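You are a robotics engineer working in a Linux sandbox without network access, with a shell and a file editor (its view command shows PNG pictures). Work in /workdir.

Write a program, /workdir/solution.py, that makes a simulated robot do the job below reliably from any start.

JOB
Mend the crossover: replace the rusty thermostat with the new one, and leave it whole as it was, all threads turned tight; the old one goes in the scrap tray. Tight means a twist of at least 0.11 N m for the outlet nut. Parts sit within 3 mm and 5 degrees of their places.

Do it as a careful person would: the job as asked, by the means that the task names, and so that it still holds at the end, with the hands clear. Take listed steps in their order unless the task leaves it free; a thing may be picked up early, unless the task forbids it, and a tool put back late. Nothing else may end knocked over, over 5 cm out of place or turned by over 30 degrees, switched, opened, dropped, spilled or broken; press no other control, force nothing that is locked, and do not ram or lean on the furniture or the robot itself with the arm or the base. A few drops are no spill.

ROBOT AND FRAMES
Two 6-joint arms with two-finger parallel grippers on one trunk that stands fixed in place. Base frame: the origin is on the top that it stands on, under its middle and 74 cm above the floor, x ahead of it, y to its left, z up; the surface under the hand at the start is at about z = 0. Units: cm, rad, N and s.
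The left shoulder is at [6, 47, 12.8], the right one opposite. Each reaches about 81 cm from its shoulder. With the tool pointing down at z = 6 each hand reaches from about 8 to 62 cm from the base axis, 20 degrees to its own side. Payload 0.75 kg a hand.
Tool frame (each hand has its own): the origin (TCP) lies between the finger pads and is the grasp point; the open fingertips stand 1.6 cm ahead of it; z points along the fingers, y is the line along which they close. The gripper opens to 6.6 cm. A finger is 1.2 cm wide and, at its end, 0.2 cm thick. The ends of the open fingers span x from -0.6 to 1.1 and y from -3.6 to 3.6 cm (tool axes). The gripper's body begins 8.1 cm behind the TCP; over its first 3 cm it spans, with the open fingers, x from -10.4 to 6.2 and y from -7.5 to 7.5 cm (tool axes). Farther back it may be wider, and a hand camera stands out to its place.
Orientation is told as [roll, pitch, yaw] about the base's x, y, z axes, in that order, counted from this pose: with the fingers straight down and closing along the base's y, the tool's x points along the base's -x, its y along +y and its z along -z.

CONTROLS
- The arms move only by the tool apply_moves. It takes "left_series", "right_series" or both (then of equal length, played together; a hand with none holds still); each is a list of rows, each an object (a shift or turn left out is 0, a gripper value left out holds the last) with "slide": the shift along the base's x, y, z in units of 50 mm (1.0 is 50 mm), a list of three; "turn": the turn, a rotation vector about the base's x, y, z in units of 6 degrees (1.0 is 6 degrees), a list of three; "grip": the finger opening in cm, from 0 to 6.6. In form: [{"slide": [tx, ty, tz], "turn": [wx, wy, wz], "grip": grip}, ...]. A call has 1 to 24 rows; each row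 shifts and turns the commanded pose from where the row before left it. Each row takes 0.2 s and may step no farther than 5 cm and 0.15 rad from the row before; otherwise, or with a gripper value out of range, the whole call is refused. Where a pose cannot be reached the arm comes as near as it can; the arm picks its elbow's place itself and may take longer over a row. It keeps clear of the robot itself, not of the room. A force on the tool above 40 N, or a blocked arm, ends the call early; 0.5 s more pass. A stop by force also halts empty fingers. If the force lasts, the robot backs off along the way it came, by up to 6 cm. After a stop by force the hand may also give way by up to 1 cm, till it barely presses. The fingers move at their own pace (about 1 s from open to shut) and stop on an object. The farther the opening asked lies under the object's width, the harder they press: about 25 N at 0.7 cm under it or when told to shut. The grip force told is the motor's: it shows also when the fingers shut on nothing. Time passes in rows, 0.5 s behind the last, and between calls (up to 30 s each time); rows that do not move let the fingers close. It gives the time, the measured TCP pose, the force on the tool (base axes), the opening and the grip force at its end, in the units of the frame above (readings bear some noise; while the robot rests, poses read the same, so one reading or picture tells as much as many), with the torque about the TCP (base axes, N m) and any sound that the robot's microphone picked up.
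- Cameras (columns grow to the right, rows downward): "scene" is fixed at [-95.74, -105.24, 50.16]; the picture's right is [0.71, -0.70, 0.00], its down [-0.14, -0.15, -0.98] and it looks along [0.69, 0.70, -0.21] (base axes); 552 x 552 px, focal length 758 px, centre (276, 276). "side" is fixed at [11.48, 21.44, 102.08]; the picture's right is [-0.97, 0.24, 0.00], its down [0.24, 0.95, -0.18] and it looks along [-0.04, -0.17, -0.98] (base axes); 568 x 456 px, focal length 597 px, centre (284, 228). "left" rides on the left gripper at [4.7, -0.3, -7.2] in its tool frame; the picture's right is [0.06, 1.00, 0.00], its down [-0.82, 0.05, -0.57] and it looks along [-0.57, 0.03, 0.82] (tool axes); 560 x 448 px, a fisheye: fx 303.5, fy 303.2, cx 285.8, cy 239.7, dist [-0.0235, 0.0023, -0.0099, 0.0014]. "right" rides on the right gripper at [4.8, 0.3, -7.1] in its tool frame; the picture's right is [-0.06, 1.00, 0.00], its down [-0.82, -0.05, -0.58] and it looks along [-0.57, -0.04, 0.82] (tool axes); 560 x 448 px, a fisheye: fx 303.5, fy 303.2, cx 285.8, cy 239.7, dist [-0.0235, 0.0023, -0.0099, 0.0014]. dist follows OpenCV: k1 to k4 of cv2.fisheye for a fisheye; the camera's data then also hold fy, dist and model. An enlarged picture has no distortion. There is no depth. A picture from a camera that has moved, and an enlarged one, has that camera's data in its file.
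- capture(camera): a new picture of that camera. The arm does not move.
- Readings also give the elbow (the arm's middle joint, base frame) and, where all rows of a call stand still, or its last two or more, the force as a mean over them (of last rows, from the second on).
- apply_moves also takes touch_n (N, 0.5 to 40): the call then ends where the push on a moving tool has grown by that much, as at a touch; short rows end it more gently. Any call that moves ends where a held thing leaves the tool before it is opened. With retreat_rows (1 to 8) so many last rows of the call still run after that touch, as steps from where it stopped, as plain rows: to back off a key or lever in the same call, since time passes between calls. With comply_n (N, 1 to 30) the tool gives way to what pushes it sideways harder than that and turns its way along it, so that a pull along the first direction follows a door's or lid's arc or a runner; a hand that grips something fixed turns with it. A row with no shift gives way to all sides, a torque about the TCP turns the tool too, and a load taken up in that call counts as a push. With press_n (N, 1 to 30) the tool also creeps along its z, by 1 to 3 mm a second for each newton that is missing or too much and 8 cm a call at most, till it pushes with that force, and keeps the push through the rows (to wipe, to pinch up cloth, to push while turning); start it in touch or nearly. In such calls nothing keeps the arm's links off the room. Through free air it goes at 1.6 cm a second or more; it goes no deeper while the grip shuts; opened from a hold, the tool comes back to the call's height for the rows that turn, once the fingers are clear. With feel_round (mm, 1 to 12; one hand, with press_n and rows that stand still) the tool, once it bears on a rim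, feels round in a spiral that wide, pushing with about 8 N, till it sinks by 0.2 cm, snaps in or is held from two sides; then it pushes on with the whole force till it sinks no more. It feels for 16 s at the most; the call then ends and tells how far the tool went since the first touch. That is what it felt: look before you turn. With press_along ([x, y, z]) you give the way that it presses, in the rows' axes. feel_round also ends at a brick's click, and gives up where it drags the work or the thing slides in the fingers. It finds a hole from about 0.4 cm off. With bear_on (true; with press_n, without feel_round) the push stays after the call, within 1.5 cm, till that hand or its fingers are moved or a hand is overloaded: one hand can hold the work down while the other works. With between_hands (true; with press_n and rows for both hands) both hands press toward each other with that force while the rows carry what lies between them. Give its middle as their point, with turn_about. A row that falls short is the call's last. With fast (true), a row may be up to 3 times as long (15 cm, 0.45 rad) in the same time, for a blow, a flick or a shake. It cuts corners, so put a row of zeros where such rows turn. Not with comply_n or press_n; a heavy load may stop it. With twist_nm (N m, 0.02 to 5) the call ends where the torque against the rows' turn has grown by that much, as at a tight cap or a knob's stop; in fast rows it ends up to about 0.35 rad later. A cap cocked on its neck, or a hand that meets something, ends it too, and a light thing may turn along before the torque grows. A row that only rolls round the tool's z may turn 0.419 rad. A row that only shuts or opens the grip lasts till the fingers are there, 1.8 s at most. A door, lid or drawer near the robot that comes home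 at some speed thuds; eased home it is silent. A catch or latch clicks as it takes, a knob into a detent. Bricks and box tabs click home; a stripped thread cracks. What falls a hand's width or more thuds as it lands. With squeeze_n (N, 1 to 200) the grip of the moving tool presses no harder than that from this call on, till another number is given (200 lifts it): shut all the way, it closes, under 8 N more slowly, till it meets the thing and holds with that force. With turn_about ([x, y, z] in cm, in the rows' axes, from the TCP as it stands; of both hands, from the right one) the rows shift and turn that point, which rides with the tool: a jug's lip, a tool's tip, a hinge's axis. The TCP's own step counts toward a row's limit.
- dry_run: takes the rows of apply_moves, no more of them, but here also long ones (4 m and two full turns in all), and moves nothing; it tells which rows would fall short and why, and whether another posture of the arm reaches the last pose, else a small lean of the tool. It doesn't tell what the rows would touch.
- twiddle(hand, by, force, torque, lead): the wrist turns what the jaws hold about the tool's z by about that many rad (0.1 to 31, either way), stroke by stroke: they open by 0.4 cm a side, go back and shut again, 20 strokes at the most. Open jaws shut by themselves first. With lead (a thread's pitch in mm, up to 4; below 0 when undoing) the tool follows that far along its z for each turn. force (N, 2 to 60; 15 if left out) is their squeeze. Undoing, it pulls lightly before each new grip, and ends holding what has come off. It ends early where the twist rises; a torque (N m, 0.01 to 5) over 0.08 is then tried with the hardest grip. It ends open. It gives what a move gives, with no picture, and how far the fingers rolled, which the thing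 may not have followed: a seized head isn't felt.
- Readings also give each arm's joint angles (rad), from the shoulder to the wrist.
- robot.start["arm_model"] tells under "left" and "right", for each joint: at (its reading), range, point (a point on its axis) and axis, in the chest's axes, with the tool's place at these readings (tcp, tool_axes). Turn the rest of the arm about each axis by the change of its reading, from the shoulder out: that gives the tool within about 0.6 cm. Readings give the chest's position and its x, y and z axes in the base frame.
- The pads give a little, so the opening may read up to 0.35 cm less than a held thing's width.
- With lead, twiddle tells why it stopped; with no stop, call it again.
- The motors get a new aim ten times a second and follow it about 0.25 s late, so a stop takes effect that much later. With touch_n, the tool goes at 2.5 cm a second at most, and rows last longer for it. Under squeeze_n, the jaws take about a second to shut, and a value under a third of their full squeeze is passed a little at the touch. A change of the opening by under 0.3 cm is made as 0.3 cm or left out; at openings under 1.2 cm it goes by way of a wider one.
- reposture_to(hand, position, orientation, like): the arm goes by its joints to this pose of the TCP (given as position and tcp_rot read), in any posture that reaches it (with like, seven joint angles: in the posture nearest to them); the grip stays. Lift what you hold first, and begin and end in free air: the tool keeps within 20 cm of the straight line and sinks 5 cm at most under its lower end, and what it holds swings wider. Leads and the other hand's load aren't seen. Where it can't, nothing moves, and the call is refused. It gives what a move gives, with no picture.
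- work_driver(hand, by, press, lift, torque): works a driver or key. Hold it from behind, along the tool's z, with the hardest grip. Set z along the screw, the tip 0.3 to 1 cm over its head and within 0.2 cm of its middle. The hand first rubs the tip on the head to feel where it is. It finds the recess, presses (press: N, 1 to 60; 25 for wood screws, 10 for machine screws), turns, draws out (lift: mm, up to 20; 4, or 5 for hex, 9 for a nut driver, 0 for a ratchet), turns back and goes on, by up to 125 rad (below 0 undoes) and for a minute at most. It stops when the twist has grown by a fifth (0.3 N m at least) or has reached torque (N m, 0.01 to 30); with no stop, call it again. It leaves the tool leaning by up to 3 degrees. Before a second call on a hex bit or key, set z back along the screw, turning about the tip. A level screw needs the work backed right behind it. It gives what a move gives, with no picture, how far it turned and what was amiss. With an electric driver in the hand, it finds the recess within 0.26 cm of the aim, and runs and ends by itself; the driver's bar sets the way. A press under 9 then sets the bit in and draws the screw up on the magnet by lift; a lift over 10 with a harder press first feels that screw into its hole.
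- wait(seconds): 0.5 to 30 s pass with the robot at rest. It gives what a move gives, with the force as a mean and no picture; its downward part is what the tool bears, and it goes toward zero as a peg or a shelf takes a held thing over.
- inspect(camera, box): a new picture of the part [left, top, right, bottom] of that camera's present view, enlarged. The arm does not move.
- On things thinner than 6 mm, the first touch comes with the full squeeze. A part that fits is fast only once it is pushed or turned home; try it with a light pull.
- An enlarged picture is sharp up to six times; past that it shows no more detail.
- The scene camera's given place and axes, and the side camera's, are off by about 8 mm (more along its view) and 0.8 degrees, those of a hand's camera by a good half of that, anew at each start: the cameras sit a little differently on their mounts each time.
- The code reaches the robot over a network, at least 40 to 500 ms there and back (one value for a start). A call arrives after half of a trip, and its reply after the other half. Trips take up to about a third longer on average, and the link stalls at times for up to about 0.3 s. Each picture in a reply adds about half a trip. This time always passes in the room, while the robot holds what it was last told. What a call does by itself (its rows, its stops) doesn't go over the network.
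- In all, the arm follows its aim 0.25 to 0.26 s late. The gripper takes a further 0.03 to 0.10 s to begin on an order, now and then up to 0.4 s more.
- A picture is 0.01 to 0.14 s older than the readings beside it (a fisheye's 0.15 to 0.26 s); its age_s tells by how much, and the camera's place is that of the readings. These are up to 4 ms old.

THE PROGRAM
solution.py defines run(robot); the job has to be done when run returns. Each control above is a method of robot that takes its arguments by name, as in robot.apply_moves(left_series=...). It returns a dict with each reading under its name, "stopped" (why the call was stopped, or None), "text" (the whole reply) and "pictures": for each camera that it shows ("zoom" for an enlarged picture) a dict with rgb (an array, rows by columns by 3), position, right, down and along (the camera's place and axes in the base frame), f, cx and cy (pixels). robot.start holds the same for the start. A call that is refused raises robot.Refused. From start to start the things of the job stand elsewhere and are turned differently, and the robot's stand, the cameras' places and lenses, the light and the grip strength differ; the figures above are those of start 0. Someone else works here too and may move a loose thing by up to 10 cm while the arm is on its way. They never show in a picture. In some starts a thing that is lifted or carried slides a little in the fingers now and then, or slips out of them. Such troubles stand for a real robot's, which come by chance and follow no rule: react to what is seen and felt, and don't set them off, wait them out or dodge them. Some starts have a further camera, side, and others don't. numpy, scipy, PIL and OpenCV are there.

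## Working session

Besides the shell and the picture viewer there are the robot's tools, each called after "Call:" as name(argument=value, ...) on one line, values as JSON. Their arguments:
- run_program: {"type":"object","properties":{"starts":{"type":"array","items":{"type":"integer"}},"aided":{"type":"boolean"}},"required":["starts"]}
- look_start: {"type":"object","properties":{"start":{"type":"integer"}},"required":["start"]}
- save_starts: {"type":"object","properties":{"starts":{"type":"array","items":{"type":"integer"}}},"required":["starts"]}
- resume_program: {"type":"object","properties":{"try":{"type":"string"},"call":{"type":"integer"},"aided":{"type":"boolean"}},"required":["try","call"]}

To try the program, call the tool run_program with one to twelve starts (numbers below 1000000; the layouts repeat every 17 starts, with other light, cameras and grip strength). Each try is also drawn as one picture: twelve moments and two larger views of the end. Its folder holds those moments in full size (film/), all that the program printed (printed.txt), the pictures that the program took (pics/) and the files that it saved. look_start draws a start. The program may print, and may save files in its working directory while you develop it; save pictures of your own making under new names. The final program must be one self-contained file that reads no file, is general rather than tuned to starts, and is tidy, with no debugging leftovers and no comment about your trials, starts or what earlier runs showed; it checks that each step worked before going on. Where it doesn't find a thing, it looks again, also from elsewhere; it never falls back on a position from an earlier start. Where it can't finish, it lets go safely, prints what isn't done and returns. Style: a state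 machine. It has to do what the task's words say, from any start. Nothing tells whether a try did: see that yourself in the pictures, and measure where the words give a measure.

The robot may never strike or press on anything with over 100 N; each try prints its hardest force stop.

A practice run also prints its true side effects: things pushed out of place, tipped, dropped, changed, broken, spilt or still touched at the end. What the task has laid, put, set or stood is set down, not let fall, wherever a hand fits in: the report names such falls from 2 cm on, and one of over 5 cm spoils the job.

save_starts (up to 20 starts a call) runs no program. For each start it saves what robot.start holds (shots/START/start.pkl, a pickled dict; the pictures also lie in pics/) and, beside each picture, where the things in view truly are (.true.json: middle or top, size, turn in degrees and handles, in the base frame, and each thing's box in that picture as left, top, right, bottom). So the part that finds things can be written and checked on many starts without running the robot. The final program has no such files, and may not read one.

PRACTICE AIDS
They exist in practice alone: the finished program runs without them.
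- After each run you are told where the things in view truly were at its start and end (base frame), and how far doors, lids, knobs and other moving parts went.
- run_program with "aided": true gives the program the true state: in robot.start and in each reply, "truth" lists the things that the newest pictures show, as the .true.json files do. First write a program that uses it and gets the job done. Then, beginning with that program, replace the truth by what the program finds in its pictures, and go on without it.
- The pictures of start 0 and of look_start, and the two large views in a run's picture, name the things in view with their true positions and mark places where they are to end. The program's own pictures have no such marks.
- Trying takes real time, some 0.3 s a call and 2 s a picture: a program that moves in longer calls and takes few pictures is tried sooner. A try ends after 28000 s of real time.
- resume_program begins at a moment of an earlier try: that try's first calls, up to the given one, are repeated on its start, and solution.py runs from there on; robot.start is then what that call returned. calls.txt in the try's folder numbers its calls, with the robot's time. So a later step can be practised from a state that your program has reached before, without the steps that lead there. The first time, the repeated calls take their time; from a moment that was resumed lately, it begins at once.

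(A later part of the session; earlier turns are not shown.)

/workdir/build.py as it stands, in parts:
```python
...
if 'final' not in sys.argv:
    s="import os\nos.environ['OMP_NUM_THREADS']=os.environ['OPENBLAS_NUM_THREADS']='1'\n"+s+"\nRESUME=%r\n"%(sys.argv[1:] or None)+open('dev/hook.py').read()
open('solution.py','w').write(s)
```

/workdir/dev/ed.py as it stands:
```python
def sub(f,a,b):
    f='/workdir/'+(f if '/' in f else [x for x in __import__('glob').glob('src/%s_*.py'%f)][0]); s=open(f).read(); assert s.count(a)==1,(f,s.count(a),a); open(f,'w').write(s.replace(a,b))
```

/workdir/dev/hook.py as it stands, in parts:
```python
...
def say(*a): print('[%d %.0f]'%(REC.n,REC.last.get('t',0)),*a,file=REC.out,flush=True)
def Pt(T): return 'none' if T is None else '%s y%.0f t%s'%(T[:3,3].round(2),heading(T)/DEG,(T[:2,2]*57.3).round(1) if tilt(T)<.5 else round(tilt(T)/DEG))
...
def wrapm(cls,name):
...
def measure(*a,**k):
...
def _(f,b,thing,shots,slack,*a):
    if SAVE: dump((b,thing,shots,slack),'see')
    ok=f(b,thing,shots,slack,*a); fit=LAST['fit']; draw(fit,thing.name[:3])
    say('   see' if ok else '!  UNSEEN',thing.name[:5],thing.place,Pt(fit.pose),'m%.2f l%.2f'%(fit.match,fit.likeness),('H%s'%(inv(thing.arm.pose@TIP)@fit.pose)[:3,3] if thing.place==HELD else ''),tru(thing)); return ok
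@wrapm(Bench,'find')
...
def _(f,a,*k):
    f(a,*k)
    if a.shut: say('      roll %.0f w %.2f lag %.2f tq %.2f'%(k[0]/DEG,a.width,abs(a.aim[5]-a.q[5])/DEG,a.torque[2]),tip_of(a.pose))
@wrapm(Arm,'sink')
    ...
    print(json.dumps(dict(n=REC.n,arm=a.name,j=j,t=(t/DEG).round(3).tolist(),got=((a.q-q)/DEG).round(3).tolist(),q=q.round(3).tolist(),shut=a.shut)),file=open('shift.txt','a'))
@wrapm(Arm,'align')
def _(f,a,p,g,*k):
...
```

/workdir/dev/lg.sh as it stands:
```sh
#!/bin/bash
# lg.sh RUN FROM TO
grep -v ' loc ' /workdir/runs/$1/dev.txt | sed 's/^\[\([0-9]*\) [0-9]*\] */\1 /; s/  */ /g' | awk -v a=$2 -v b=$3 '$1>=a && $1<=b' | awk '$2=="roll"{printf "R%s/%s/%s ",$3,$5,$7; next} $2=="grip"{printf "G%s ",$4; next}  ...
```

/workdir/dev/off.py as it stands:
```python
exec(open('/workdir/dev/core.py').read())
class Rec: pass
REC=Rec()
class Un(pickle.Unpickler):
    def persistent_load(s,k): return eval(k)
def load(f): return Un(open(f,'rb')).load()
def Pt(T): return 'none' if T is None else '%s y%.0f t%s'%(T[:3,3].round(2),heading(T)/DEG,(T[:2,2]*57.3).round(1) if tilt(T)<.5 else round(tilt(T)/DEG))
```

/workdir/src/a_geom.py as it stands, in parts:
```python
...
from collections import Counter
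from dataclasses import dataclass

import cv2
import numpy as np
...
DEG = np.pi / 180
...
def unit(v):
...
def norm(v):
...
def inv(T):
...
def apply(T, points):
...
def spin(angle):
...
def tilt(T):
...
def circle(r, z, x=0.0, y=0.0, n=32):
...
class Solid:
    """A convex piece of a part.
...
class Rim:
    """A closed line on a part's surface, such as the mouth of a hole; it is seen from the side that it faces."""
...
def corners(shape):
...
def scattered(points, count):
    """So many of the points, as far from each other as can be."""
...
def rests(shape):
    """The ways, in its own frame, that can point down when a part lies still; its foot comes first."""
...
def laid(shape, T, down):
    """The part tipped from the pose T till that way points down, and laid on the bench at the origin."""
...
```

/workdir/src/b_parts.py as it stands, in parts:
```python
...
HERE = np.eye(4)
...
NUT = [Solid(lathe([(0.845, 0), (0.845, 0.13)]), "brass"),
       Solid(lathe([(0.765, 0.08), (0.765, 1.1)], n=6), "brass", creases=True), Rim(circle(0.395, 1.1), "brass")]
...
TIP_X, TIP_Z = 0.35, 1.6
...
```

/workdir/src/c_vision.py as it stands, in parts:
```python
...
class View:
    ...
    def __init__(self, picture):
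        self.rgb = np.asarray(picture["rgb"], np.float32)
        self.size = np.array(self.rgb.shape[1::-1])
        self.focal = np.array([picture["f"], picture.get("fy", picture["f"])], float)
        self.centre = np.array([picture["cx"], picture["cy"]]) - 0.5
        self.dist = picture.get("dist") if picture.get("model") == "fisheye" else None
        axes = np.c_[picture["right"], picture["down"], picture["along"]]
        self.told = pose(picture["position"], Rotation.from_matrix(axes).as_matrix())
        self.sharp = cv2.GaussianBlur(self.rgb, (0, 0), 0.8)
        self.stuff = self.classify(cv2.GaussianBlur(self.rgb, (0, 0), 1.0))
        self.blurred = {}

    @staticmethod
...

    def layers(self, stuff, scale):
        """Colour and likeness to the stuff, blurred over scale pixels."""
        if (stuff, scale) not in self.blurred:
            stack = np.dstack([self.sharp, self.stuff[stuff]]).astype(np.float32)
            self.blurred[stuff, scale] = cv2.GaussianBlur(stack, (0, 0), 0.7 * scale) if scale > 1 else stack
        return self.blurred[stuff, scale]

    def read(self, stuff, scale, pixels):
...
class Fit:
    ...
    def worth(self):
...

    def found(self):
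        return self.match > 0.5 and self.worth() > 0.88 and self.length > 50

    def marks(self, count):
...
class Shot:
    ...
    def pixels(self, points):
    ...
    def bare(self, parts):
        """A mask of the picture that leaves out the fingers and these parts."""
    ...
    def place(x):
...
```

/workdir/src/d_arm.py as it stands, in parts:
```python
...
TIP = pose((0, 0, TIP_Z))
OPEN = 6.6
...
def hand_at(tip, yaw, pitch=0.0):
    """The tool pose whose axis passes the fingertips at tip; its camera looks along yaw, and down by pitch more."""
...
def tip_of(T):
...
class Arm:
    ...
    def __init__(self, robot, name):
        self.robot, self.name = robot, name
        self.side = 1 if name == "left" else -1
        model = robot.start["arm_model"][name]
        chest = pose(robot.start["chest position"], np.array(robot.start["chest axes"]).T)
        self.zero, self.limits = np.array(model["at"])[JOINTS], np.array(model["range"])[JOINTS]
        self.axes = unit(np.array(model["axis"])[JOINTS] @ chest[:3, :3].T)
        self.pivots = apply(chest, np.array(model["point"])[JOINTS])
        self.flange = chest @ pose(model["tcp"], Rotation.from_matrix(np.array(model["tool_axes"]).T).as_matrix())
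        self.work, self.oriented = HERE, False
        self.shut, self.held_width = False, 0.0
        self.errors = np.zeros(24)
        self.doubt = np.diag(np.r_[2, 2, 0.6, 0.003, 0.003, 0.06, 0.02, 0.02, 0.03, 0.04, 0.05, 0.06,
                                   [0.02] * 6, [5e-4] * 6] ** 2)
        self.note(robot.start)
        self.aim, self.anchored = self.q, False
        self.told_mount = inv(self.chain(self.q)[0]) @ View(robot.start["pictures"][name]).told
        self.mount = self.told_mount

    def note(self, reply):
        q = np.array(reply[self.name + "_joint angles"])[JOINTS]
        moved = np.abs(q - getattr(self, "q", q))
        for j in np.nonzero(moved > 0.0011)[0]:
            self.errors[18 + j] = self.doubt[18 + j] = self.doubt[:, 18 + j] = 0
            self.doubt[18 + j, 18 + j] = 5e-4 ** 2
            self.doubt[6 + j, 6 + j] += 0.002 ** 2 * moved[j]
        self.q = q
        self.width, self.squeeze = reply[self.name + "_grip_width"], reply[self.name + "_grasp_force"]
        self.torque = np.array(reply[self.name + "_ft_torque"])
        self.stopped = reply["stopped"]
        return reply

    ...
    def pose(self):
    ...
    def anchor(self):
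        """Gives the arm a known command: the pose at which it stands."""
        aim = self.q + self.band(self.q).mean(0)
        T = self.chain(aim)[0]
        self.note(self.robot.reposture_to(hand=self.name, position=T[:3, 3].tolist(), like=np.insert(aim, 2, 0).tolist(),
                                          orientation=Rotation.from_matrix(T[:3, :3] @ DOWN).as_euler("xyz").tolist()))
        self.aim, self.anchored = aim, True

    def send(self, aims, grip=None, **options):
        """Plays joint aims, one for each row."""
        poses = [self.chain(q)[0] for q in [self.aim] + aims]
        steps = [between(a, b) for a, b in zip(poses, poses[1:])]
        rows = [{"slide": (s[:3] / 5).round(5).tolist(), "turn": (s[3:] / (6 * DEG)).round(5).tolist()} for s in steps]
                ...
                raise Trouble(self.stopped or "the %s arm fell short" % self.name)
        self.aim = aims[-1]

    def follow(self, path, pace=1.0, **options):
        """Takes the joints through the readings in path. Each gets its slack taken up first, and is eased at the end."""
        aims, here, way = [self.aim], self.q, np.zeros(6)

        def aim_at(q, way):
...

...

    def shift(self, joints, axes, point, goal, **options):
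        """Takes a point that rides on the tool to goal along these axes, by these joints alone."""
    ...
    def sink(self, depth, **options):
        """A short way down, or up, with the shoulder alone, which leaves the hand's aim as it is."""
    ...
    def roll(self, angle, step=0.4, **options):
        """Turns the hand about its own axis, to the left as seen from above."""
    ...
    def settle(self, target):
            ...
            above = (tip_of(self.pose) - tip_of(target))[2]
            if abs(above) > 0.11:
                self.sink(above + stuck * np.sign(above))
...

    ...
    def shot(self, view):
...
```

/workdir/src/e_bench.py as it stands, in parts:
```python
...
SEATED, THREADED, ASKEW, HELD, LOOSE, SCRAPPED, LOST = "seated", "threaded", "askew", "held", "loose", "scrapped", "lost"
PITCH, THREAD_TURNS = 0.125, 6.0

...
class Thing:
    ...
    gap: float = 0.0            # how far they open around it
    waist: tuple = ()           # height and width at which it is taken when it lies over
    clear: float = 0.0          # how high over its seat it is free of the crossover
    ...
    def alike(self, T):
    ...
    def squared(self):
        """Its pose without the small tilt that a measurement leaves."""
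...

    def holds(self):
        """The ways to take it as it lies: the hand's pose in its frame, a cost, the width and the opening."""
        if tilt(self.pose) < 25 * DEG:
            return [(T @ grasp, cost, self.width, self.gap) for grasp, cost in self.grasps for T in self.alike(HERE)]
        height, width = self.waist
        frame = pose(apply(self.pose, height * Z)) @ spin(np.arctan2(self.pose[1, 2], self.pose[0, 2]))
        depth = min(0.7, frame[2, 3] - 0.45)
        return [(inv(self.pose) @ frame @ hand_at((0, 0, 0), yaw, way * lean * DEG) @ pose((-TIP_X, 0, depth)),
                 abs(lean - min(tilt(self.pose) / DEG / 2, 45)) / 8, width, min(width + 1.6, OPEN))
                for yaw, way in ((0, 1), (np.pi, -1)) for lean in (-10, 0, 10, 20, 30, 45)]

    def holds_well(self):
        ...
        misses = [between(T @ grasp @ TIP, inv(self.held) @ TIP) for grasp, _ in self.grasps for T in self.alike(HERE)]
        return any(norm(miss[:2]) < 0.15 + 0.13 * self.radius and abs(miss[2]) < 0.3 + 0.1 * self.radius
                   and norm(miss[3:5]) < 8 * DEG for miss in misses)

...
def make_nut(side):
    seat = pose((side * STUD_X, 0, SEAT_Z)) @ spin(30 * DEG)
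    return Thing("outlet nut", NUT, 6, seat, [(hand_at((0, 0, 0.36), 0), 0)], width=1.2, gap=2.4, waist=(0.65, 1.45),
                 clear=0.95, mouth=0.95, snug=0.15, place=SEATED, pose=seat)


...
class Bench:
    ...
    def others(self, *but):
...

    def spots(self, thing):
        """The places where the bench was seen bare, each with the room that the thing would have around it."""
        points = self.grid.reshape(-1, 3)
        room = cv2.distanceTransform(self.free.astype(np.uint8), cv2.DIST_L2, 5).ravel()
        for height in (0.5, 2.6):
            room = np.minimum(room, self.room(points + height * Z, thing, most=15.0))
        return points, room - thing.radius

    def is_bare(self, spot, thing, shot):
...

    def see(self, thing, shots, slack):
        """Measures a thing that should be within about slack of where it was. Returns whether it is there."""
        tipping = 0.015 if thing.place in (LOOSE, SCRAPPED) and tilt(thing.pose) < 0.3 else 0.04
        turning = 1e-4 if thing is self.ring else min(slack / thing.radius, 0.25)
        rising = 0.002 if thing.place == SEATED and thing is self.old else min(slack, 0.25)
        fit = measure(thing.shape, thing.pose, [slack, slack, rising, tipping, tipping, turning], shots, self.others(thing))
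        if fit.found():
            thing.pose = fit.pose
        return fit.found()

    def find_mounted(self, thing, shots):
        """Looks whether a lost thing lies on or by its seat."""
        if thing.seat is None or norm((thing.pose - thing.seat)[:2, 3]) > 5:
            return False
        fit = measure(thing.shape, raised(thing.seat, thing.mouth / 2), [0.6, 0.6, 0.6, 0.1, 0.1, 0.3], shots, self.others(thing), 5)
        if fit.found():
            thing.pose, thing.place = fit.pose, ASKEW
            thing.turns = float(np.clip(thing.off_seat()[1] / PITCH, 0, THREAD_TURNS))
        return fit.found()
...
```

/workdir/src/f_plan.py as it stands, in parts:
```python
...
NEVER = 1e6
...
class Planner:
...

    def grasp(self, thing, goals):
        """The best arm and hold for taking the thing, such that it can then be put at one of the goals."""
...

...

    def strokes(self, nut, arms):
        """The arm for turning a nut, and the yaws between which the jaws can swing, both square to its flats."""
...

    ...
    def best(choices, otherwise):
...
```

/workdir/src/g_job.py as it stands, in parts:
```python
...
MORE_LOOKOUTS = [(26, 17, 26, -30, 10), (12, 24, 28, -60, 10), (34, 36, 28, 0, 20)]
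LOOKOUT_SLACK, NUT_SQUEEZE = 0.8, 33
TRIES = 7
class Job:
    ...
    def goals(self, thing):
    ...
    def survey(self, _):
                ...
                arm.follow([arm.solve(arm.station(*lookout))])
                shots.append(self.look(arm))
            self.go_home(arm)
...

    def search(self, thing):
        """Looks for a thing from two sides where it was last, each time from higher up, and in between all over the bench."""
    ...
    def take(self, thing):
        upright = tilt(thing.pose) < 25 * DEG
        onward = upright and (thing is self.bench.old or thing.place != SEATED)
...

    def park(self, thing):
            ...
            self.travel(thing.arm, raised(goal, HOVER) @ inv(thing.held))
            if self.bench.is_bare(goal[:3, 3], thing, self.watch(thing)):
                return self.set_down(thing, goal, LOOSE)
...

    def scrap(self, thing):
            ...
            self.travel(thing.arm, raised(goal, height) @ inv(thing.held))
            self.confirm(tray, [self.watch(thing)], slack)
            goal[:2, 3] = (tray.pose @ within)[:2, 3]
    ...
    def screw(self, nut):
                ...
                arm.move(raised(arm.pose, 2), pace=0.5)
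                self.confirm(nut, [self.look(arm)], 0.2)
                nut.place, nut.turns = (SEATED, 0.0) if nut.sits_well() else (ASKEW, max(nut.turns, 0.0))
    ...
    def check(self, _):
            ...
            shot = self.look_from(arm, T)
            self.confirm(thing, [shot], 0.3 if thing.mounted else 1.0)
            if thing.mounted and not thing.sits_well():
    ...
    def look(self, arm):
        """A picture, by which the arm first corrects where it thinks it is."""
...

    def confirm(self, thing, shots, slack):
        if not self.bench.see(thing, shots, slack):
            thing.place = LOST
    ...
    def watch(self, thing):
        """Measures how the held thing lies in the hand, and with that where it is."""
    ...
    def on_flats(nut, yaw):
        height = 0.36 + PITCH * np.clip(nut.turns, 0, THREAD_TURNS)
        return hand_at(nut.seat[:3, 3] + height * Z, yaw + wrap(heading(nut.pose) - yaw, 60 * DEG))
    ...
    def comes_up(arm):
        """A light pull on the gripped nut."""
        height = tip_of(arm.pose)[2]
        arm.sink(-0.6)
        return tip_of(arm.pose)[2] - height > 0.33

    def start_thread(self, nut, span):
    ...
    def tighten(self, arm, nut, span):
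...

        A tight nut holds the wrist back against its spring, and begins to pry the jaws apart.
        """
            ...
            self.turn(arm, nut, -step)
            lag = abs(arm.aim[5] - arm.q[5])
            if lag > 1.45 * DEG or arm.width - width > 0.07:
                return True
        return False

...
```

View /workdir/v/m.png

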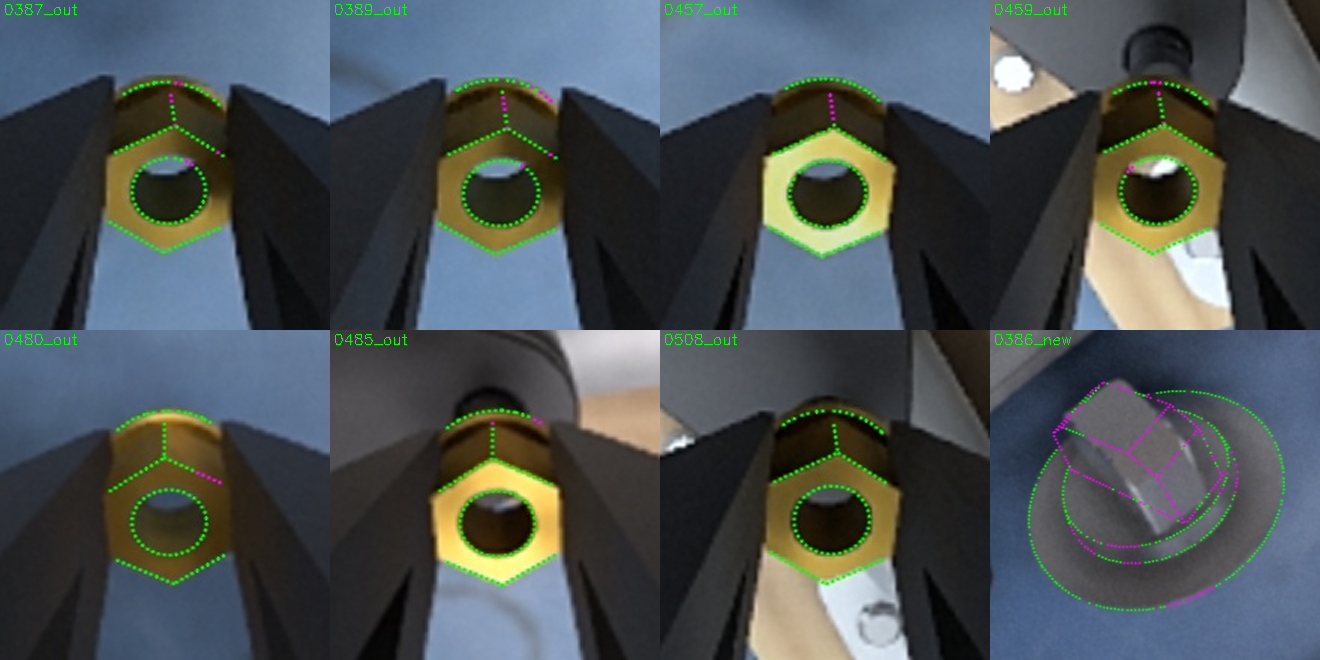

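```bash
cd /workdir && python3 - <<'E'
import json,glob,numpy as np
for s in (111,107,109):
    L=[json.loads(l) for l in open('/workdir/runs/027_start%d/shift.txt'%s)]
    for arm in ('left','right'):
        for j in (1,3,4):
            R=np.array([(d['n'],d['t'][d['j'].index(j)],d['got'][j]) for d in L if d['arm']==arm and j in d['j'] and abs(d['t'][d['j'].index(j)])>0.08 and (j>1 or not d['shut'])])
            if len(R)<4: continue
            o=''
            for a in range(0,850,100):
                m=(R[:,0]>=a)&(R[:,0]<a+100)
                o+=' |'+'/'.join('%5.2f'%np.median((R[:,2]-R[:,1])[k]) if k.any() else '     ' for k in (m&(R[:,1]>0),m&(R[:,1]<0)))
            print(s,arm[0],j,o)
E
grep '!' runs/027_start111/dev.txt | head -5 | cut -c1-200; grep '!' runs/027_start107/dev.txt | head -5
```

```text
111 l 1  |     /      |     /      | 0.14/      | 0.11/ 0.08 | 0.14/ 0.10 |-0.01/      |     /      |-0.04/      |     /     
111 l 3  |     /      |-0.03/-0.03 | 0.04/ 0.02 |-0.01/ 0.11 |-0.13/-0.30 | 0.12/ 0.03 | 0.30/ 0.15 |-0.66/ 0.17 |     /     
111 l 4  |     /      | 0.31/ 0.28 | 0.44/ 0.32 | 0.64/ 0.42 | 0.94/ 0.65 | 1.41/ 1.28 | 1.52/ 1.51 | 1.80/ 1.69 |     /     
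111 r 1  |     / 0.17 |     /      |     /      |     /      |     /      |     /      |     /      |     /      |     /     
111 r 3  | 0.14/-0.03 |     /      |-0.09/      |     /      |     /      |     /      |     /      |     /      |     /     
111 r 4  |     /-0.01 |     /      |-0.16/ 0.05 |     /      |     /      |     /      |     /      |     /      |     /     
107 l 1  |     / 0.19 |     /      |     /      |     / 0.37 |     /      |     /      |     / 0.25 |     / 0.20 |     /     
107 l 3  |-0.12/-0.11 |-0.23/      |     /      |     /      |     /      |     /      | 0.20/ 0.27 | 0.26/-0.01 |     /     
107 l 4  | 0.46/ 0.23 | 0.26/ 0.15 |     /      | 0.28/-0.10 |     /      |     /      |-0.17/ 0.03 |-0.22/-0.28 |     /     
107 r 1  |     /      |     /      |     / 0.07 |-0.01/ 0.27 | 0.07/ 0.30 | 0.22/ 0.31 |     /      |     /      | 0.20/     
107 r 3  |     /      | 0.10/      | 0.01/ 0.09 |-0.11/ 0.19 |-0.08/ 0.22 |-0.20/-0.37 |     /      |     /      | 0.36/ 0.38
107 r 4  |     /      | 0.02/ 0.04 | 0.11/ 0.08 | 0.09/ 0.08 | 0.31/ 0.50 | 1.09/ 0.69 |     /      |     /      | 0.45/ 0.33
109 l 1  | 0.23/ 0.30 |     / 0.22 | 0.10/      |     /      |     /      |     /      |     /      |     /      |     /     
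109 l 3  |-0.06/ 0.04 |     /      |     /      |     /      |     /      |     /      |     /      |     /      |     /     
109 l 4  | 0.26/ 0.04 |     /      |     /      |     /      |     /      |     /      |     /      |     /      |     /     
109 r 1  |     /      |     /      |     /      | 0.21/ 0.25 |     /      |     /      |     /      |     /      |     /     
109 r 3  |     /      |     /      |-0.06/-0.05 | 0.06/ 0.04 |     /      |     /      |     /      |     /      |     /     
109 r 4  |     /      |     / 0.33 | 0.18/-0.10 | 0.66/ 0.34 |     /      |     /      |     /      |     /      |     /     
[243 581] !  UNSEEN rusty seated [0.01 0.05 4.2 ] y-1 t[ 0.4 -0.7] m0.43 l1.00  | T (0.0 0.0 4.2) y0 t0
[243 581] !TROUBLE Trouble('the rusty thermostat is not where it was') ['take', 'close_in', 'confirm']
[459 1096] !TROUBLE Trouble('the outlet nut has slid in the fingers') ['fit']
[560 1334] !TROUBLE Trouble('the outlet nut does not go into its place') ['fit']
[618 1464] !TROUBLE Trouble('the outlet nut does not go into its place') ['fit']
```

```bash
cd /workdir && cat > dev/t16.py <<'E'
exec(open('/workdir/dev/off.py').read())
import re
V={'full':NUT,'noflange':[Solid(NUT[0].points,'brass',shown=0)]+NUT[1:],
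 'top':[Solid(NUT[0].points,'brass',shown=0),Solid(NUT[1].points,'brass',shown=0),Rim(circle(.765,1.1,n=6)),Rim(circle(0.395, 1.1))]}
for run in sys.argv[1:]:
    for l in open('/workdir/runs/%s/dev.txt'%run):
        m=re.match(r'\[(\d+) .*see outle (held|seated|threaded) .*T \((.*)\)',l)
        if not m: continue
        if m[2]!='held' and int(m[1])%5: continue
        if int(m[1])>520 and '111' in run and int(m[1])%4: continue
        b,t,shots,slack=load('/workdir/runs/%s/s/%04d_see.pkl'%(run,int(m[1]))); T=np.array(m[3].split(),float); o='%s %s'%(m[1],m[2][:3])
        for k,sh in V.items():
            f=measure(sh,t.pose,[.2,.2,.2,.04,.04,.2],shots,b.others(t)); H=(inv(t.arm.pose@TIP)@f.pose)[:3,3] if m[2]=='held' else np.zeros(3)
            o+=' | %5.2f %4.2f dz%5.2f t%.0f'%(H[0],H[2],f.pose[2,3]-T[2],tilt(f.pose)/DEG)
        print(o)
E
python3 dev/t16.py 027_start111 027_start107 | awk 'NR%2==0'
```

```text
110 hel | -0.03 0.45 dz-0.20 t0 | -0.12 0.55 dz-0.30 t1 | -0.13 0.55 dz-0.30 t2
177 hel |  0.01 0.51 dz-0.20 t0 | -0.08 0.61 dz-0.30 t1 | -0.08 0.61 dz-0.31 t1
387 hel | -0.36 0.75 dz-0.58 t2 | -0.17 0.54 dz-0.36 t1 | -0.17 0.53 dz-0.36 t1
413 hel | -0.39 0.68 dz-0.44 t2 | -0.18 0.45 dz-0.21 t2 | -0.18 0.46 dz-0.21 t2
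436 hel | -0.30 0.29 dz-0.07 t1 | -0.26 0.25 dz-0.03 t1 | -0.27 0.25 dz-0.03 t1
457 hel |  0.02 0.52 dz-0.06 t1 |  0.05 0.48 dz-0.02 t1 |  0.05 0.48 dz-0.02 t1
461 hel | -0.02 0.58 dz-0.17 t3 | -0.14 0.71 dz-0.31 t1 | -0.14 0.72 dz-0.32 t1
486 hel | -0.30 0.27 dz-0.14 t0 | -0.26 0.23 dz-0.10 t0 | -0.26 0.23 dz-0.10 t0
506 hel | -0.20 0.58 dz-0.37 t1 | -0.13 0.51 dz-0.31 t0 | -0.13 0.50 dz-0.30 t0
515 hel | -0.20 0.59 dz-0.41 t3 | -0.16 0.54 dz-0.36 t3 | -0.16 0.55 dz-0.37 t3
524 hel | -0.21 0.59 dz-0.37 t4 | -0.16 0.55 dz-0.32 t3 | -0.17 0.55 dz-0.33 t3
560 hel | -0.21 0.58 dz-0.39 t4 | -0.16 0.54 dz-0.34 t4 | -0.16 0.54 dz-0.34 t4
584 hel | -0.21 0.57 dz-0.27 t0 | -0.17 0.53 dz-0.24 t1 | -0.18 0.53 dz-0.24 t1
620 hel |  0.03 0.30 dz-0.17 t0 |  0.07 0.25 dz-0.13 t1 |  0.07 0.26 dz-0.13 t1
656 hel |  0.03 0.28 dz-0.09 t4 |  0.08 0.22 dz-0.03 t3 |  0.08 0.21 dz-0.03 t4
696 hel |  0.12 0.35 dz-0.15 t1 |  0.13 0.34 dz-0.14 t1 |  0.13 0.33 dz-0.13 t1
732 hel |  0.10 0.37 dz-0.16 t1 |  0.15 0.30 dz-0.10 t1 |  0.15 0.30 dz-0.10 t1
160 hel | -0.08 0.39 dz-0.06 t1 | -0.12 0.45 dz-0.11 t0 | -0.12 0.44 dz-0.11 t0
175 sea |  0.00 0.00 dz-0.04 t1 |  0.00 0.00 dz-0.01 t1 |  0.00 0.00 dz-0.03 t0
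259 hel | -0.08 0.49 dz-0.06 t1 | -0.03 0.43 dz-0.00 t1 | -0.03 0.44 dz-0.00 t1
479 hel | -0.05 0.50 dz-0.32 t3 |  0.09 0.34 dz-0.16 t0 |  0.08 0.35 dz-0.17 t1
488 hel |  0.11 0.31 dz-0.10 t2 | -0.07 0.51 dz-0.31 t3 | -0.07 0.51 dz-0.30 t3
497 hel |  0.19 0.22 dz-0.01 t2 |  0.17 0.24 dz-0.03 t1 |  0.17 0.24 dz-0.03 t2
506 hel |  0.27 0.28 dz-0.07 t2 |  0.27 0.29 dz-0.07 t2 |  0.28 0.27 dz-0.06 t2
515 hel |  0.39 0.30 dz-0.13 t1 |  0.33 0.39 dz-0.21 t2 |  0.32 0.39 dz-0.21 t2
629 hel | -0.15 0.28 dz-0.17 t1 | -0.12 0.25 dz-0.13 t1 | -0.11 0.24 dz-0.13 t1
633 hel | -0.12 0.27 dz-0.02 t0 | -0.09 0.24 dz 0.01 t1 | -0.10 0.25 dz 0.00 t1
645 thr |  0.00 0.00 dz-0.03 t1 |  0.00 0.00 dz-0.05 t1 |  0.00 0.00 dz-0.04 t1
820 sea |  0.00 0.00 dz 0.06 t0 |  0.00 0.00 dz-0.00 t1 |  0.00 0.00 dz 0.02 t0
```

```bash
cd /workdir && grep '# ' runs/027_start107/dev.txt | awk '{printf "%s %s %s%s; ",$1,$4,substr($5,1,3),substr($6,1,3)}'; echo; dev/lg.sh 027_start107 470 530 150 | head -30; dev/lg.sh 027_start107 160 260 700 | head -14
```

```text
[4 survey 1cpu; [24 unscrew outnut; [160 park outnut; [169 unscrew outnut; [257 park outnut; [266 take watout; [280 park watout; [289 take searin; [301 park searin; [311 take rusthe; [329 scrap rusthe; [341 take newthe; [355 fit newthe; [371 take searin; [385 fit searin; [438 take watout; [449 fit watout; [462 take outnut; [477 fit outnut; [519 screw outnut; [612 take outnut; [629 fit outnut; [642 screw outnut; [793 check 1cpu; [832 END cpu100; 
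470 see outle loose [ 8.98 -10.99 -0.15] y-89 t[-1.1 0.3] m0.89 l1.01 | T (9.0 -10.9 -0.0) y-119 t0
472 sink 0.16 [ 0.12 -0.01 -0.32]
473 sink -0.16 [ 0. 0. -0.]
474 sink -0.31 [-0.04 -0. 0.11]
a0 G1.23 477 see outle held [ 9.06 -10.96 2.41] y-89 t[-2.4 0.5] m0.94 l1.14 H[ 0.1 -0.02 0.31] | T (9.1 -10.9 2.5) y-119 t1
477 # fit outlet nut 1 cpu 87
479 see outle held [ 5.74 -0.14 10.68] y-89 t[-2. 1.8] m0.93 l1.05 H[-0.05 -0.05 0.5 ] | T (5.6 -0.0 11.0) y-120 t1
481 see outle held [ 5.56 -0.09 9.93] y-89 t[-1.6 0.3] m0.99 l1.01 H[-0.1 -0.05 0.55] | T (5.5 0.1 10.3) y-120 t4
a5 487 sink 1.34 [ 0.08 0.04 -1.14]
488 see outle held [5.68 0.16 9. ] y-89 t[-0.4 -1.9] m0.98 l1.12 H[ 0.11 -0.03 0.31] | T (5.7 0.2 9.1) y-120 t3
490 see outle held [ 5.63 0.03 10.03] y-89 t[ 0.6 -0.7] m0.95 l1.00 H[ 0.18 -0.02 0.24] | T (5.7 0.1 10.1) y-120 t1
a5 496 sink 1.49 [ 0.06 0.03 -0.94]
497 see outle held [ 5.77 -0.01 9.09] y-89 t[-1.3 -0.8] m0.99 l1.04 H[ 0.19 -0.01 0.22] | T (5.6 -0.0 9.1) y-116 t2
499 see outle held [5.48 0.2 9.96] y-88 t[-0.4 -1.2] m0.93 l0.98 H[0.3 0. 0.26] | T (5.6 0.2 10.0) y-118 t1
a5 505 sink 1.42 [ 0.03 0.05 -0.93]
506 see outle held [ 5.84 -0.05 9.03] y-88 t[-2.2 -0.1] m0.96 l1.04 H[ 0.27 -0.01 0.28] | T (5.8 0.0 9.1) y-119 t2
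508 see outle held [ 5.7 -0.02 9.78] y-90 t[-0.9 0.1] m0.94 l0.98 H[ 0.27 -0.01 0.28] | T (5.7 -0.0 9.9) y-120 t1
a5 514 sink 1.34 [ 0.03 -0.05 -0.94]
515 see outle held [ 5.61 -0. 8.87] y-91 t[-0.7 -0.6] m0.93 l1.14 H[ 0.39 -0. 0.3 ] | T (5.6 -0.0 9.0) y-122 t0
R-240/1.25/0.93 517 sink -0.60 [ 0.01 0.04 -0. ]
519 # screw outlet nut 1 cpu 90
523 see outle threaded [5.56 0.01 8.86] y28 t[-0.2 -1.1] m0.87 l1.10 | T (5.6 -0.0 8.9) y-1 t0
525 see outle threaded [ 5.57 -0.01 8.86] y29 t[-0.7 -1.8] m0.94 l1.02 | T (5.6 -0.0 8.9) y-1 t0
527 sink 0.16 [-0.04 0.09 -0.32]
528 sink -0.16 [-0.07 -0.02 -0. ]
529 sink -0.31 [ 0.04 -0.01 0.04]
a0 G1.23 
160 see outle held [-5.45 0.14 11.44] y150 t[-0.2 0.6] m0.85 l0.82 H[-0.08 0.02 0.39] | T (-5.5 0.1 11.5) y120 t1
160 # park outlet nut 1 cpu 58
162 see outle held [-12.73 -11.09 4.27] y150 t[-0.7 -0.5] m0.92 l0.89 H[-0.08 0. 0.37] | T (-12.8 -11.0 4.3) y120 t1
165 sink 0.45 [0.04 0.12 0.01]
169 see outle loose [-12.92 -10.86 -0.13] y149 t[ 0.1 -0.1] m0.95 l1.11 | T (-12.9 -10.9 -0.0) y120 t0
169 # unscrew outlet nut 1 cpu 59
175 see outle seated [ 5.62 -0.02 8.26] y32 t[-0.8 -0.1] m0.91 l1.21 | T (5.6 -0.0 8.3) y0 t0
177 see outle seated [ 5.62 -0.01 8.23] y30 t[-0.9 0.2] m0.91 l1.17 | T (5.6 -0.0 8.3) y0 t0
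a1 G1.23 R240/1.23/0.52 a1 G1.23 R240/1.23/0.80 a1 G1.23 R240/1.23/0.80 a0 G1.23 R240/1.23/0.51 a0 G1.23 R240/1.23/0.69 a1 G1.23 R240/1.23/0.69 a0 G1.23 R240/1.23/0.92 a1 G1.23 R240/1.23/0.69 221 sink -0.60 [ 0. 0. -0.]
a2 G1.23 R240/1.23/1.09 229 sink -0.60 [ 0. 0. -0.]
a1 G1.23 R240/1.23/0.51 236 sink -0.60 [-0.08 -0. 0.23]
a1 G1.23 R240/1.23/0.80 243 sink -0.60 [ 0.04 -0.01 0.28]
a0 G1.23 R240/1.23/1.09 249 sink -0.60 [-0.04 -0.03 0.32]
a0 G1.23 R240/1.23/0.63 255 sink -0.60 [ 0.03 -0.09 0.4 ]
```

```bash
cd /workdir && cat > dev/st.py <<'E'
import re,glob,sys,numpy as np,collections
D=collections.defaultdict(list)
for f in sum([glob.glob('/workdir/runs/%s*/dev.txt'%r) for r in sys.argv[1:]],[]):
    for l in open(f):
        m=re.search(r'(see|UNSEEN) (.{5}) (\w+) .* m([\d.]+) l([-\d.]+)',l)
        if m: D[m[2],m[3]].append((float(m[4]),float(m[5])))
for k,v in sorted(D.items()):
    v=np.array(v); print(k,len(v),'m',np.percentile(v[:,0],[0,10,50]).round(2),'l',np.percentile(v[:,1],[0,10,50]).round(2),'w',(v@[1,.5]).min().round(2))
E
python3 dev/st.py 026 027; python3 mont.py 3 330 runs/027_start111/o/0243_rus.jpg runs/027_start111/o/0309_new.jpg runs/027_start107/o/0371_new.jpg
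```

```text
('new t', 'askew') 3 m [0.75 0.75 0.77] l [0.5  0.51 0.54] w 1.02
('new t', 'held') 20 m [0.68 0.7  0.75] l [0.47 0.48 0.6 ] w 0.92
('new t', 'loose') 21 m [0.52 0.53 0.73] l [0.6  0.65 0.8 ] w 0.83
('outle', 'held') 107 m [0.71 0.86 0.96] l [0.76 0.83 1.02] w 1.14
('outle', 'loose') 37 m [0.88 0.9  0.95] l [0.72 0.74 1.1 ] w 1.3
('outle', 'seated') 28 m [0.8  0.89 0.91] l [1.05 1.1  1.19] w 1.4
('outle', 'threaded') 13 m [0.83 0.87 0.88] l [1.02 1.05 1.14] w 1.38
('rusty', 'askew') 2 m [0.62 0.63 0.66] l [0.94 0.95 0.98] w 1.09
('rusty', 'held') 12 m [0.69 0.71 0.79] l [0.94 0.96 1.  ] w 1.16
('rusty', 'scrapped') 6 m [0.71 0.74 0.79] l [0.89 0.9  0.92] w 1.16
('rusty', 'seated') 8 m [0.43 0.53 0.64] l [0.9  0.91 1.  ] w 0.93
('scrap', 'loose') 8 m [0.97 0.98 1.  ] l [1.54 1.54 1.56] w 1.74
('seal ', 'askew') 3 m [0.89 0.89 0.9 ] l [1.21 1.22 1.25] w 1.52
('seal ', 'held') 45 m [0.75 0.81 0.89] l [1.04 1.17 1.26] w 1.34
('seal ', 'loose') 9 m [0.83 0.85 0.92] l [1.32 1.33 1.4 ] w 1.51
('seal ', 'seated') 6 m [0.86 0.88 0.91] l [1.16 1.17 1.21] w 1.44
('water', 'askew') 3 m [0.77 0.77 0.79] l [1.02 1.02 1.04] w 1.28
('water', 'held') 19 m [0.72 0.74 0.76] l [0.96 0.98 1.1 ] w 1.2
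('water', 'loose') 9 m [0.71 0.72 0.78] l [0.83 0.89 0.95] w 1.14
('water', 'seated') 10 m [0.69 0.74 0.8 ] l [0.87 0.88 1.  ] w 1.16
```

View /workdir/v/m.png

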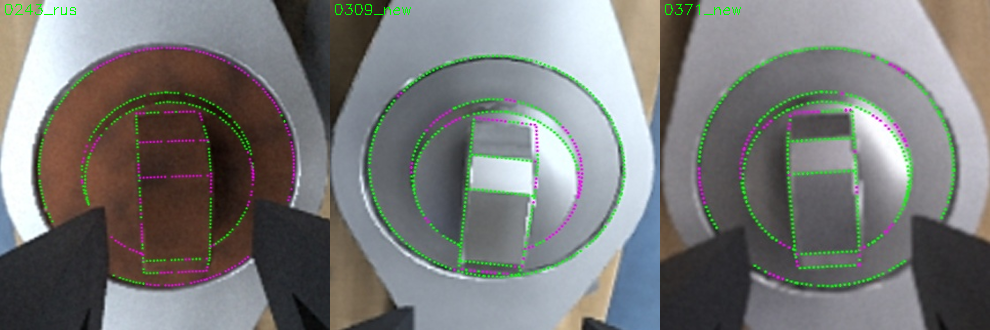

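```bash
cd /workdir && python3 - <<'E'
exec(open('dev/ed.py').read())
sub('a','from dataclasses import dataclass\n','from dataclasses import dataclass\nfrom functools import lru_cache\n')
sub('c','''        self.blurred = {}
''','')
sub('c','''    def layers(self, stuff, scale):
        """Colour and likeness to the stuff, blurred over scale pixels."""
        if (stuff, scale) not in self.blurred:
            stack = np.dstack([self.sharp, self.stuff[stuff]]).astype(np.float32)
            self.blurred[stuff, scale] = cv2.GaussianBlur(stack, (0, 0), 0.7 * scale) if scale > 1 else stack
        return self.blurred[stuff, scale]
''','''    @lru_cache(maxsize=24)
    def layers(self, stuff, scale):
        """Colour and likeness to the stuff, blurred over scale pixels."""
        stack = np.dstack([self.sharp, self.stuff[stuff]]).astype(np.float32)
        return cv2.GaussianBlur(stack, (0, 0), 0.7 * scale) if scale > 1 else stack
''')
sub('c','''    def found(self):
        return self.match > 0.5 and self.worth() > 0.88 and self.length > 50
''','''    def found(self, expected=False):
        """Whether the part is there. Where it is expected, less will do."""
        allowance = 0.12 * expected
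        return self.match > 0.5 - allowance and self.worth() > 0.88 - allowance and self.length > 50
''')
# anchoring
sub('d','''        self.aim, self.anchored = self.q, False
        self.told_mount''','''        self.aim, self.anchored, self.rows = self.q, False, 0
        self.told_mount''')
sub('d','''        """Gives the arm a known command: the pose at which it stands."""''','''        """Gives the arm a known command: the pose at which it stands. Steps counted from there drift in time."""''')
sub('d','self.aim, self.anchored = aim, True','self.aim, self.anchored, self.rows = aim, True, 0')
sub('d','''        self.aim = aims[-1]
''','''        self.aim, self.rows = aims[-1], self.rows + len(rows)
''')
sub('d','''        aims, here, way = [self.aim], self.q, np.zeros(6)
''','''        if self.rows > 40:
            self.anchor()
        aims, here, way = [self.aim], self.q, np.zeros(6)
''')
sub('d','if abs(above) > 0.11:','if abs(above) > 0.17:')
sub('d','''        self.torque = np.array(reply[self.name + "_ft_torque"])
''','''        self.torque = reply[self.name + "_ft_torque"][2]
''')
sub('d','''        self.shut, self.held_width = False, 0.0
''','''        self.shut, self.held_width, self.idle_torques = False, 0.0, [0.1]
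''')
sub('dev/hook.py','a.torque[2]','a.torque')
sub('dev/hook.py','''@wrapm(Arm,'align')''','''@wrapm(Arm,'anchor')
def _(f,a):
    p=tip_of(a.pose); f(a)
    if norm(tip_of(a.pose)-p)>0.15: say('!anchor moved',tip_of(a.pose)-p)
@wrapm(Arm,'align')''')
# bench
sub('e','''        """Measures a thing that should be within about slack of where it was. Returns whether it is there."""
        tipping = 0.015 if thing.place in (LOOSE, SCRAPPED) and tilt(thing.pose) < 0.3 else 0.04
        turning = 1e-4 if thing is self.ring else min(slack / thing.radius, 0.25)
        rising = 0.002 if thing.place == SEATED and thing is self.old else min(slack, 0.25)
        fit = measure(thing.shape, thing.pose, [slack, slack, rising, tipping, tipping, turning], shots, self.others(thing))
        if fit.found():
            thing.pose = fit.pose
        return fit.found()
''','''        """Measures a thing that should be within about slack of where it was. Returns whether it is there.

        The size of a small thing tells its distance but roughly, so along the line of sight it stays near where it was.
        """
        tipping = 0.04 if thing.place not in (LOOSE, SCRAPPED) else 0.015 if tilt(thing.pose) < 4 * DEG else 0.1
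        turning = 1e-4 if thing is self.ring else min(slack / thing.radius, 0.25)
        rising = 0.002 if thing.place == SEATED and thing is self.old else min(slack, 0.25)
        fit = measure(thing.shape, thing.pose, [slack, slack, rising, tipping, tipping, turning], [shot], self.others(thing))
        if not fit.found(expected=True):
            return False
        middle, spread = thing.waist[0] * Z, np.array([slack / 2, slack / 2, rising])
        sight = apply(fit.pose, middle) - shot.camera[:3, 3]
        way, moved = unit(sight) / spread, (apply(fit.pose, middle) - apply(thing.pose, middle)) / spread
        sureness = 400 * thing.radius / norm(sight) ** 2
        thing.pose = pose(-unit(sight) * (way @ moved) / (way @ way + sureness ** 2)) @ fit.pose
        return True
''')
sub('e','def see(self, thing, shots, slack)','def see(self, thing, shot, slack)')
sub('e','waist: tuple = ()           #','waist: tuple = (0.0, 0.0)   #')
sub('e','norm(miss[:2]) < 0.15 + 0.13 * self.radius','norm(miss[:2]) < 0.3 + 0.1 * self.radius')
sub('e','hand_at((0, 0, 0.36), 0)','hand_at((0, 0, NUT_GRIP_Z), 0)')
sub('e','PITCH, THREAD_TURNS = 0.125, 6.0','PITCH, THREAD_TURNS, NUT_GRIP_Z = 0.125, 6.0, 0.4')
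sub('e','''    def holds(self):
        """The ways to take it as it lies: the hand's pose in its frame, a cost, the width and the opening."""
        if tilt(self.pose) < 25 * DEG:
            return [(T @ grasp, cost, self.width, self.gap) for grasp, cost in self.grasps for T in self.alike(HERE)]
        height, width = self.waist
        frame = pose(apply(self.pose, height * Z)) @ spin(np.arctan2(self.pose[1, 2], self.pose[0, 2]))
        depth = min(0.7, frame[2, 3] - 0.45)
        return [(inv(self.pose) @ frame @ hand_at((0, 0, 0), yaw, way * lean * DEG) @ pose((-TIP_X, 0, depth)),
                 abs(lean - min(tilt(self.pose) / DEG / 2, 45)) / 8, width, min(width + 1.6, OPEN))
''','''    def holds(self, at):
        """The ways to take it when it lies at that pose: the hand's pose in its frame, a cost, the width and the opening."""
        if tilt(at) < LYING:
            return [(T @ grasp, cost, self.width, self.gap) for grasp, cost in self.grasps for T in self.alike(HERE)]
        height, width = self.waist
        frame = pose(apply(at, height * Z)) @ spin(np.arctan2(at[1, 2], at[0, 2]))
        depth = min(0.7, frame[2, 3] - 0.45)
        return [(inv(at) @ frame @ hand_at((0, 0, 0), yaw, way * lean * DEG) @ pose((-TIP_X, 0, depth)),
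                 abs(lean - min(tilt(at) / DEG / 2, 45)) / 4, width, min(width + 1.6, OPEN))
''')
sub('e','''PITCH, THREAD''','''LYING = 25 * DEG
PITCH, THREAD''')
sub('e','''    def spots(self, thing):
        """The places where the bench was seen bare, each with the room that the thing would have around it."""
        points = self.grid.reshape(-1, 3)
        room = cv2.distanceTransform(self.free.astype(np.uint8), cv2.DIST_L2, 5).ravel()
        for height in (0.5, 2.6):
            room = np.minimum(room, self.room(points + height * Z, thing, most=15.0))
        return points, room - thing.radius
''','''    def bare_around(self, *but):
        """For each point of the grid: how far around it the bench is bare."""
        room = cv2.distanceTransform(self.free.astype(np.uint8), cv2.DIST_L2, 5)
        for height in (0.5, 2.6):
            room = np.minimum(room, self.room(self.grid.reshape(-1, 3) + height * Z, *but, most=8.0).reshape(room.shape))
        return room
''')
s=open('src/f_plan.py').read()
a=s.index('    def grasp(self'); b=s.index('    def strokes(')
s=s[:a]+'''    def grasps(self, thing, at):
        """All the arms and holds by which the thing can be taken at that pose, each with its cost."""
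        choices = [(cost + self.strain(arm, at @ grasp, gap, thing), arm, grasp, width, gap)
                   for arm in self.arms for grasp, cost, width, gap in thing.holds(at)]
        return sorted((choice for choice in choices if choice[0] < NEVER), key=lambda choice: choice[0])

    def grasp(self, thing, goals):
        """The best arm and hold for taking the thing on to one of the goals or, without any, to bare bench."""
        choices = []
        for cost, arm, grasp, width, gap in self.grasps(thing, thing.squared())[:12]:
            onward = [self.strain(arm, goal @ grasp, gap, thing, self.bench.tray) for goal in goals]
            if not goals and tilt(thing.pose) < LYING:
                onward = [choice[0] for choice in self.spots(thing, arm, inv(grasp), [-Z])]
            choices.append((cost + min(onward + [50]), arm, grasp, width, gap))
        return self.best(choices, "no hand can get at the " + thing.name)

    def goal(self, thing, goals):
        """The goal at which the held thing is put most easily, or None."""
        costs = [self.strain(thing.arm, goal @ inv(thing.held), thing.gap, thing, self.bench.tray) for goal in goals]
        return goals[int(np.argmin(costs))] if min(costs) < NEVER else None

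    def spots(self, thing, arm, held, downs, shunned=()):
        """Poses on bare bench for a thing held so, with one of these ways down and away from the shunned points; with costs."""
        grid, room, choices = self.bench.grid, self.bench.bare_around(thing), []
        reach = np.linalg.norm((grid - apply(arm.base, arm.pivots[0]))[..., :2], axis=2)
        remote = ((reach - 38) / 14) ** 2 + 0.12 * np.linalg.norm(grid, axis=2) + NEVER * (reach > 62)
        for point in shunned:
            remote += 0.2 * np.maximum(8 + thing.radius - np.linalg.norm(grid - point * [1, 1, 0], axis=2), 0) ** 2
        for down in downs:
            for turn in np.arange(-150, 181, 30) * DEG:
                lie = spin(turn) @ laid(thing.shape, thing.pose, down)
                footprint = np.round(scattered(apply(lie, corners(thing.shape))[:, :2], 24)).astype(int)
                around = np.min([np.roll(room, -offset, (0, 1)) for offset in footprint], 0)
                awkward = remote + 0.2 * np.maximum(5 - around, 0) ** 2 + NEVER * (around < 1.3)
                for _ in range(3):
                    k = np.unravel_index(awkward.argmin(), awkward.shape)
                    if awkward[k] < NEVER:
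                        goal = pose(grid[k]) @ lie
                        strain = self.strain(arm, goal @ inv(held), max(thing.gap, arm.width + 1.5 if arm.shut else 0), thing)
                        choices.append((awkward[k] + strain + 0.2 * abs(turn) + 15 * tilt(goal), goal))
                        awkward[np.linalg.norm(grid - grid[k], axis=2) < 6] = NEVER
        return choices

    def parking(self, thing):
        """A pose on bare bench for the held thing: upright, or else lying so that it can be righted from there.

        It keeps out of the way of the new thermostat, and a nut leaves the outlet its place.
        """
        new, outlet = self.bench.new, self.bench.outlet
        shunned = [new.pose[:3, 3]] * (new.place == LOOSE)
        if outlet.mounted and not new.mounted:
            for arm in self.arms:
                spots = self.spots(outlet, arm, inv(outlet.grasps[0][0]), [-Z], shunned[:1])
                shunned += [min(spots, key=lambda spot: spot[0])[1][:3, 3]] if spots else []
        downs = [down for down in rests(thing.shape) if (thing.held[:3, :3] @ down)[2] > np.cos(55 * DEG)]
        choices = []
        for cost, goal in self.spots(thing, thing.arm, thing.held, downs, shunned):
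            if tilt(goal) > LYING and cost < NEVER:
                cost += min([50] + [choice[0] for choice in self.grasps(thing, goal)])
            choices.append((cost, goal))
        return self.best(choices, "there is no room to set the %s down" % thing.name)[0]

'''+s[b:]
open('src/f_plan.py','w').write(s)
s=open('src/g_job.py').read()
s=s.replace('[self.watch(thing)]','self.watch(thing)').replace('[self.look(arm)]','self.look(arm)').replace('(thing, [shot], ','(thing, shot, ').replace('''        shots = self.look(arm)
        self.confirm(thing, shots, 0.2''','''        self.confirm(thing, self.look(arm), 0.2''').replace('def confirm(self, thing, shots, slack)','def confirm(self, thing, shot, slack)').replace('see(thing, shots, slack)','see(thing, shot, slack)').replace('height = 0.36 +','height = NUT_GRIP_Z +').replace('< 25 * DEG','< LYING')
open('src/g_job.py','w').write(s)
sub('g','''        """A light pull on the gripped nut."""
        height = tip_of(arm.pose)[2]
        arm.sink(-0.6)
        return tip_of(arm.pose)[2] - height > 0.33
''','''        """A light pull on the gripped nut, and another if it gives."""
        height = tip_of(arm.pose)[2]
        for rise in (0.13, 0.4):
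            arm.sink(-0.65)
            if tip_of(arm.pose)[2] - height < rise:
                return False
        return True
''')
sub('g','''        A tight nut holds the wrist back against its spring, and begins to pry the jaws apart.''','''        A tight nut takes more torque than the wrist's own friction, and at last pries the jaws apart.''')
sub('g','''            lag = abs(arm.aim[5] - arm.q[5])
            if lag > 1.45 * DEG or arm.width - width > 0.07:
                return True
''','''            if arm.torque - np.median(arm.idle_torques) > TIGHT or arm.width - width > 0.08:
                return True
            arm.idle_torques.append(arm.torque)
''')
sub('g','''LOOKOUT_SLACK, NUT_SQUEEZE = 0.8, 33''','''LOOKOUT_SLACK, NUT_SQUEEZE, TIGHT = 0.8, 33, 0.22''')
sub('e','clear=0.95, mouth=0.95, snug=0.15','clear=0.95, mouth=1.05, snug=0.25')
sub('dev/hook.py',"thing.place,Pt(fit.pose),","thing.place,Pt(thing.pose if ok else fit.pose),")
sub('dev/hook.py',"TIP)@fit.pose)","TIP)@thing.pose)")
E
cat > dev/t17.py <<'E'
exec(open('/workdir/dev/off.py').read())
for r,n,w in (('106',None,'outlet'),('109',313,'new'),('109',334,'new'),('107',160,'nuts[1]')):
    f=sorted(glob.glob('/workdir/runs/027_start%s/s/%s_job.pkl'%(r,'%04d'%n if n else '*')))[-1]
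    job,W=load(f); t=eval('job.bench.'+w); t0=time.time(); g=job.plan.parking(t); print(r,Pt(g),time.time()-t0)
    if w=='new': print([(round(c[0],1),c[1].name,round(180-tilt(g@c[2])/DEG)) for c in job.plan.grasps(t,g)[:5]])
E
python3 dev/t17.py
```

```text
106 [-15.  13.   0.] y30 t[0. 0.] 0.2147359848022461
109 [20.    7.    1.05] y74 t59 3.884819984436035
[(0.1, 'right', 30), (0.1, 'right', 30), (2.4, 'right', 20), (2.4, 'right', 20), (3.9, 'right', 45)]
109 [20.    7.    1.05] y73 t59 3.64133620262146
[(0.1, 'right', 30), (0.1, 'right', 30), (2.4, 'right', 20), (2.4, 'right', 20), (3.9, 'right', 45)]
107 [-22.   9.   0.] y150 t[0. 0.] 0.6825129985809326
```

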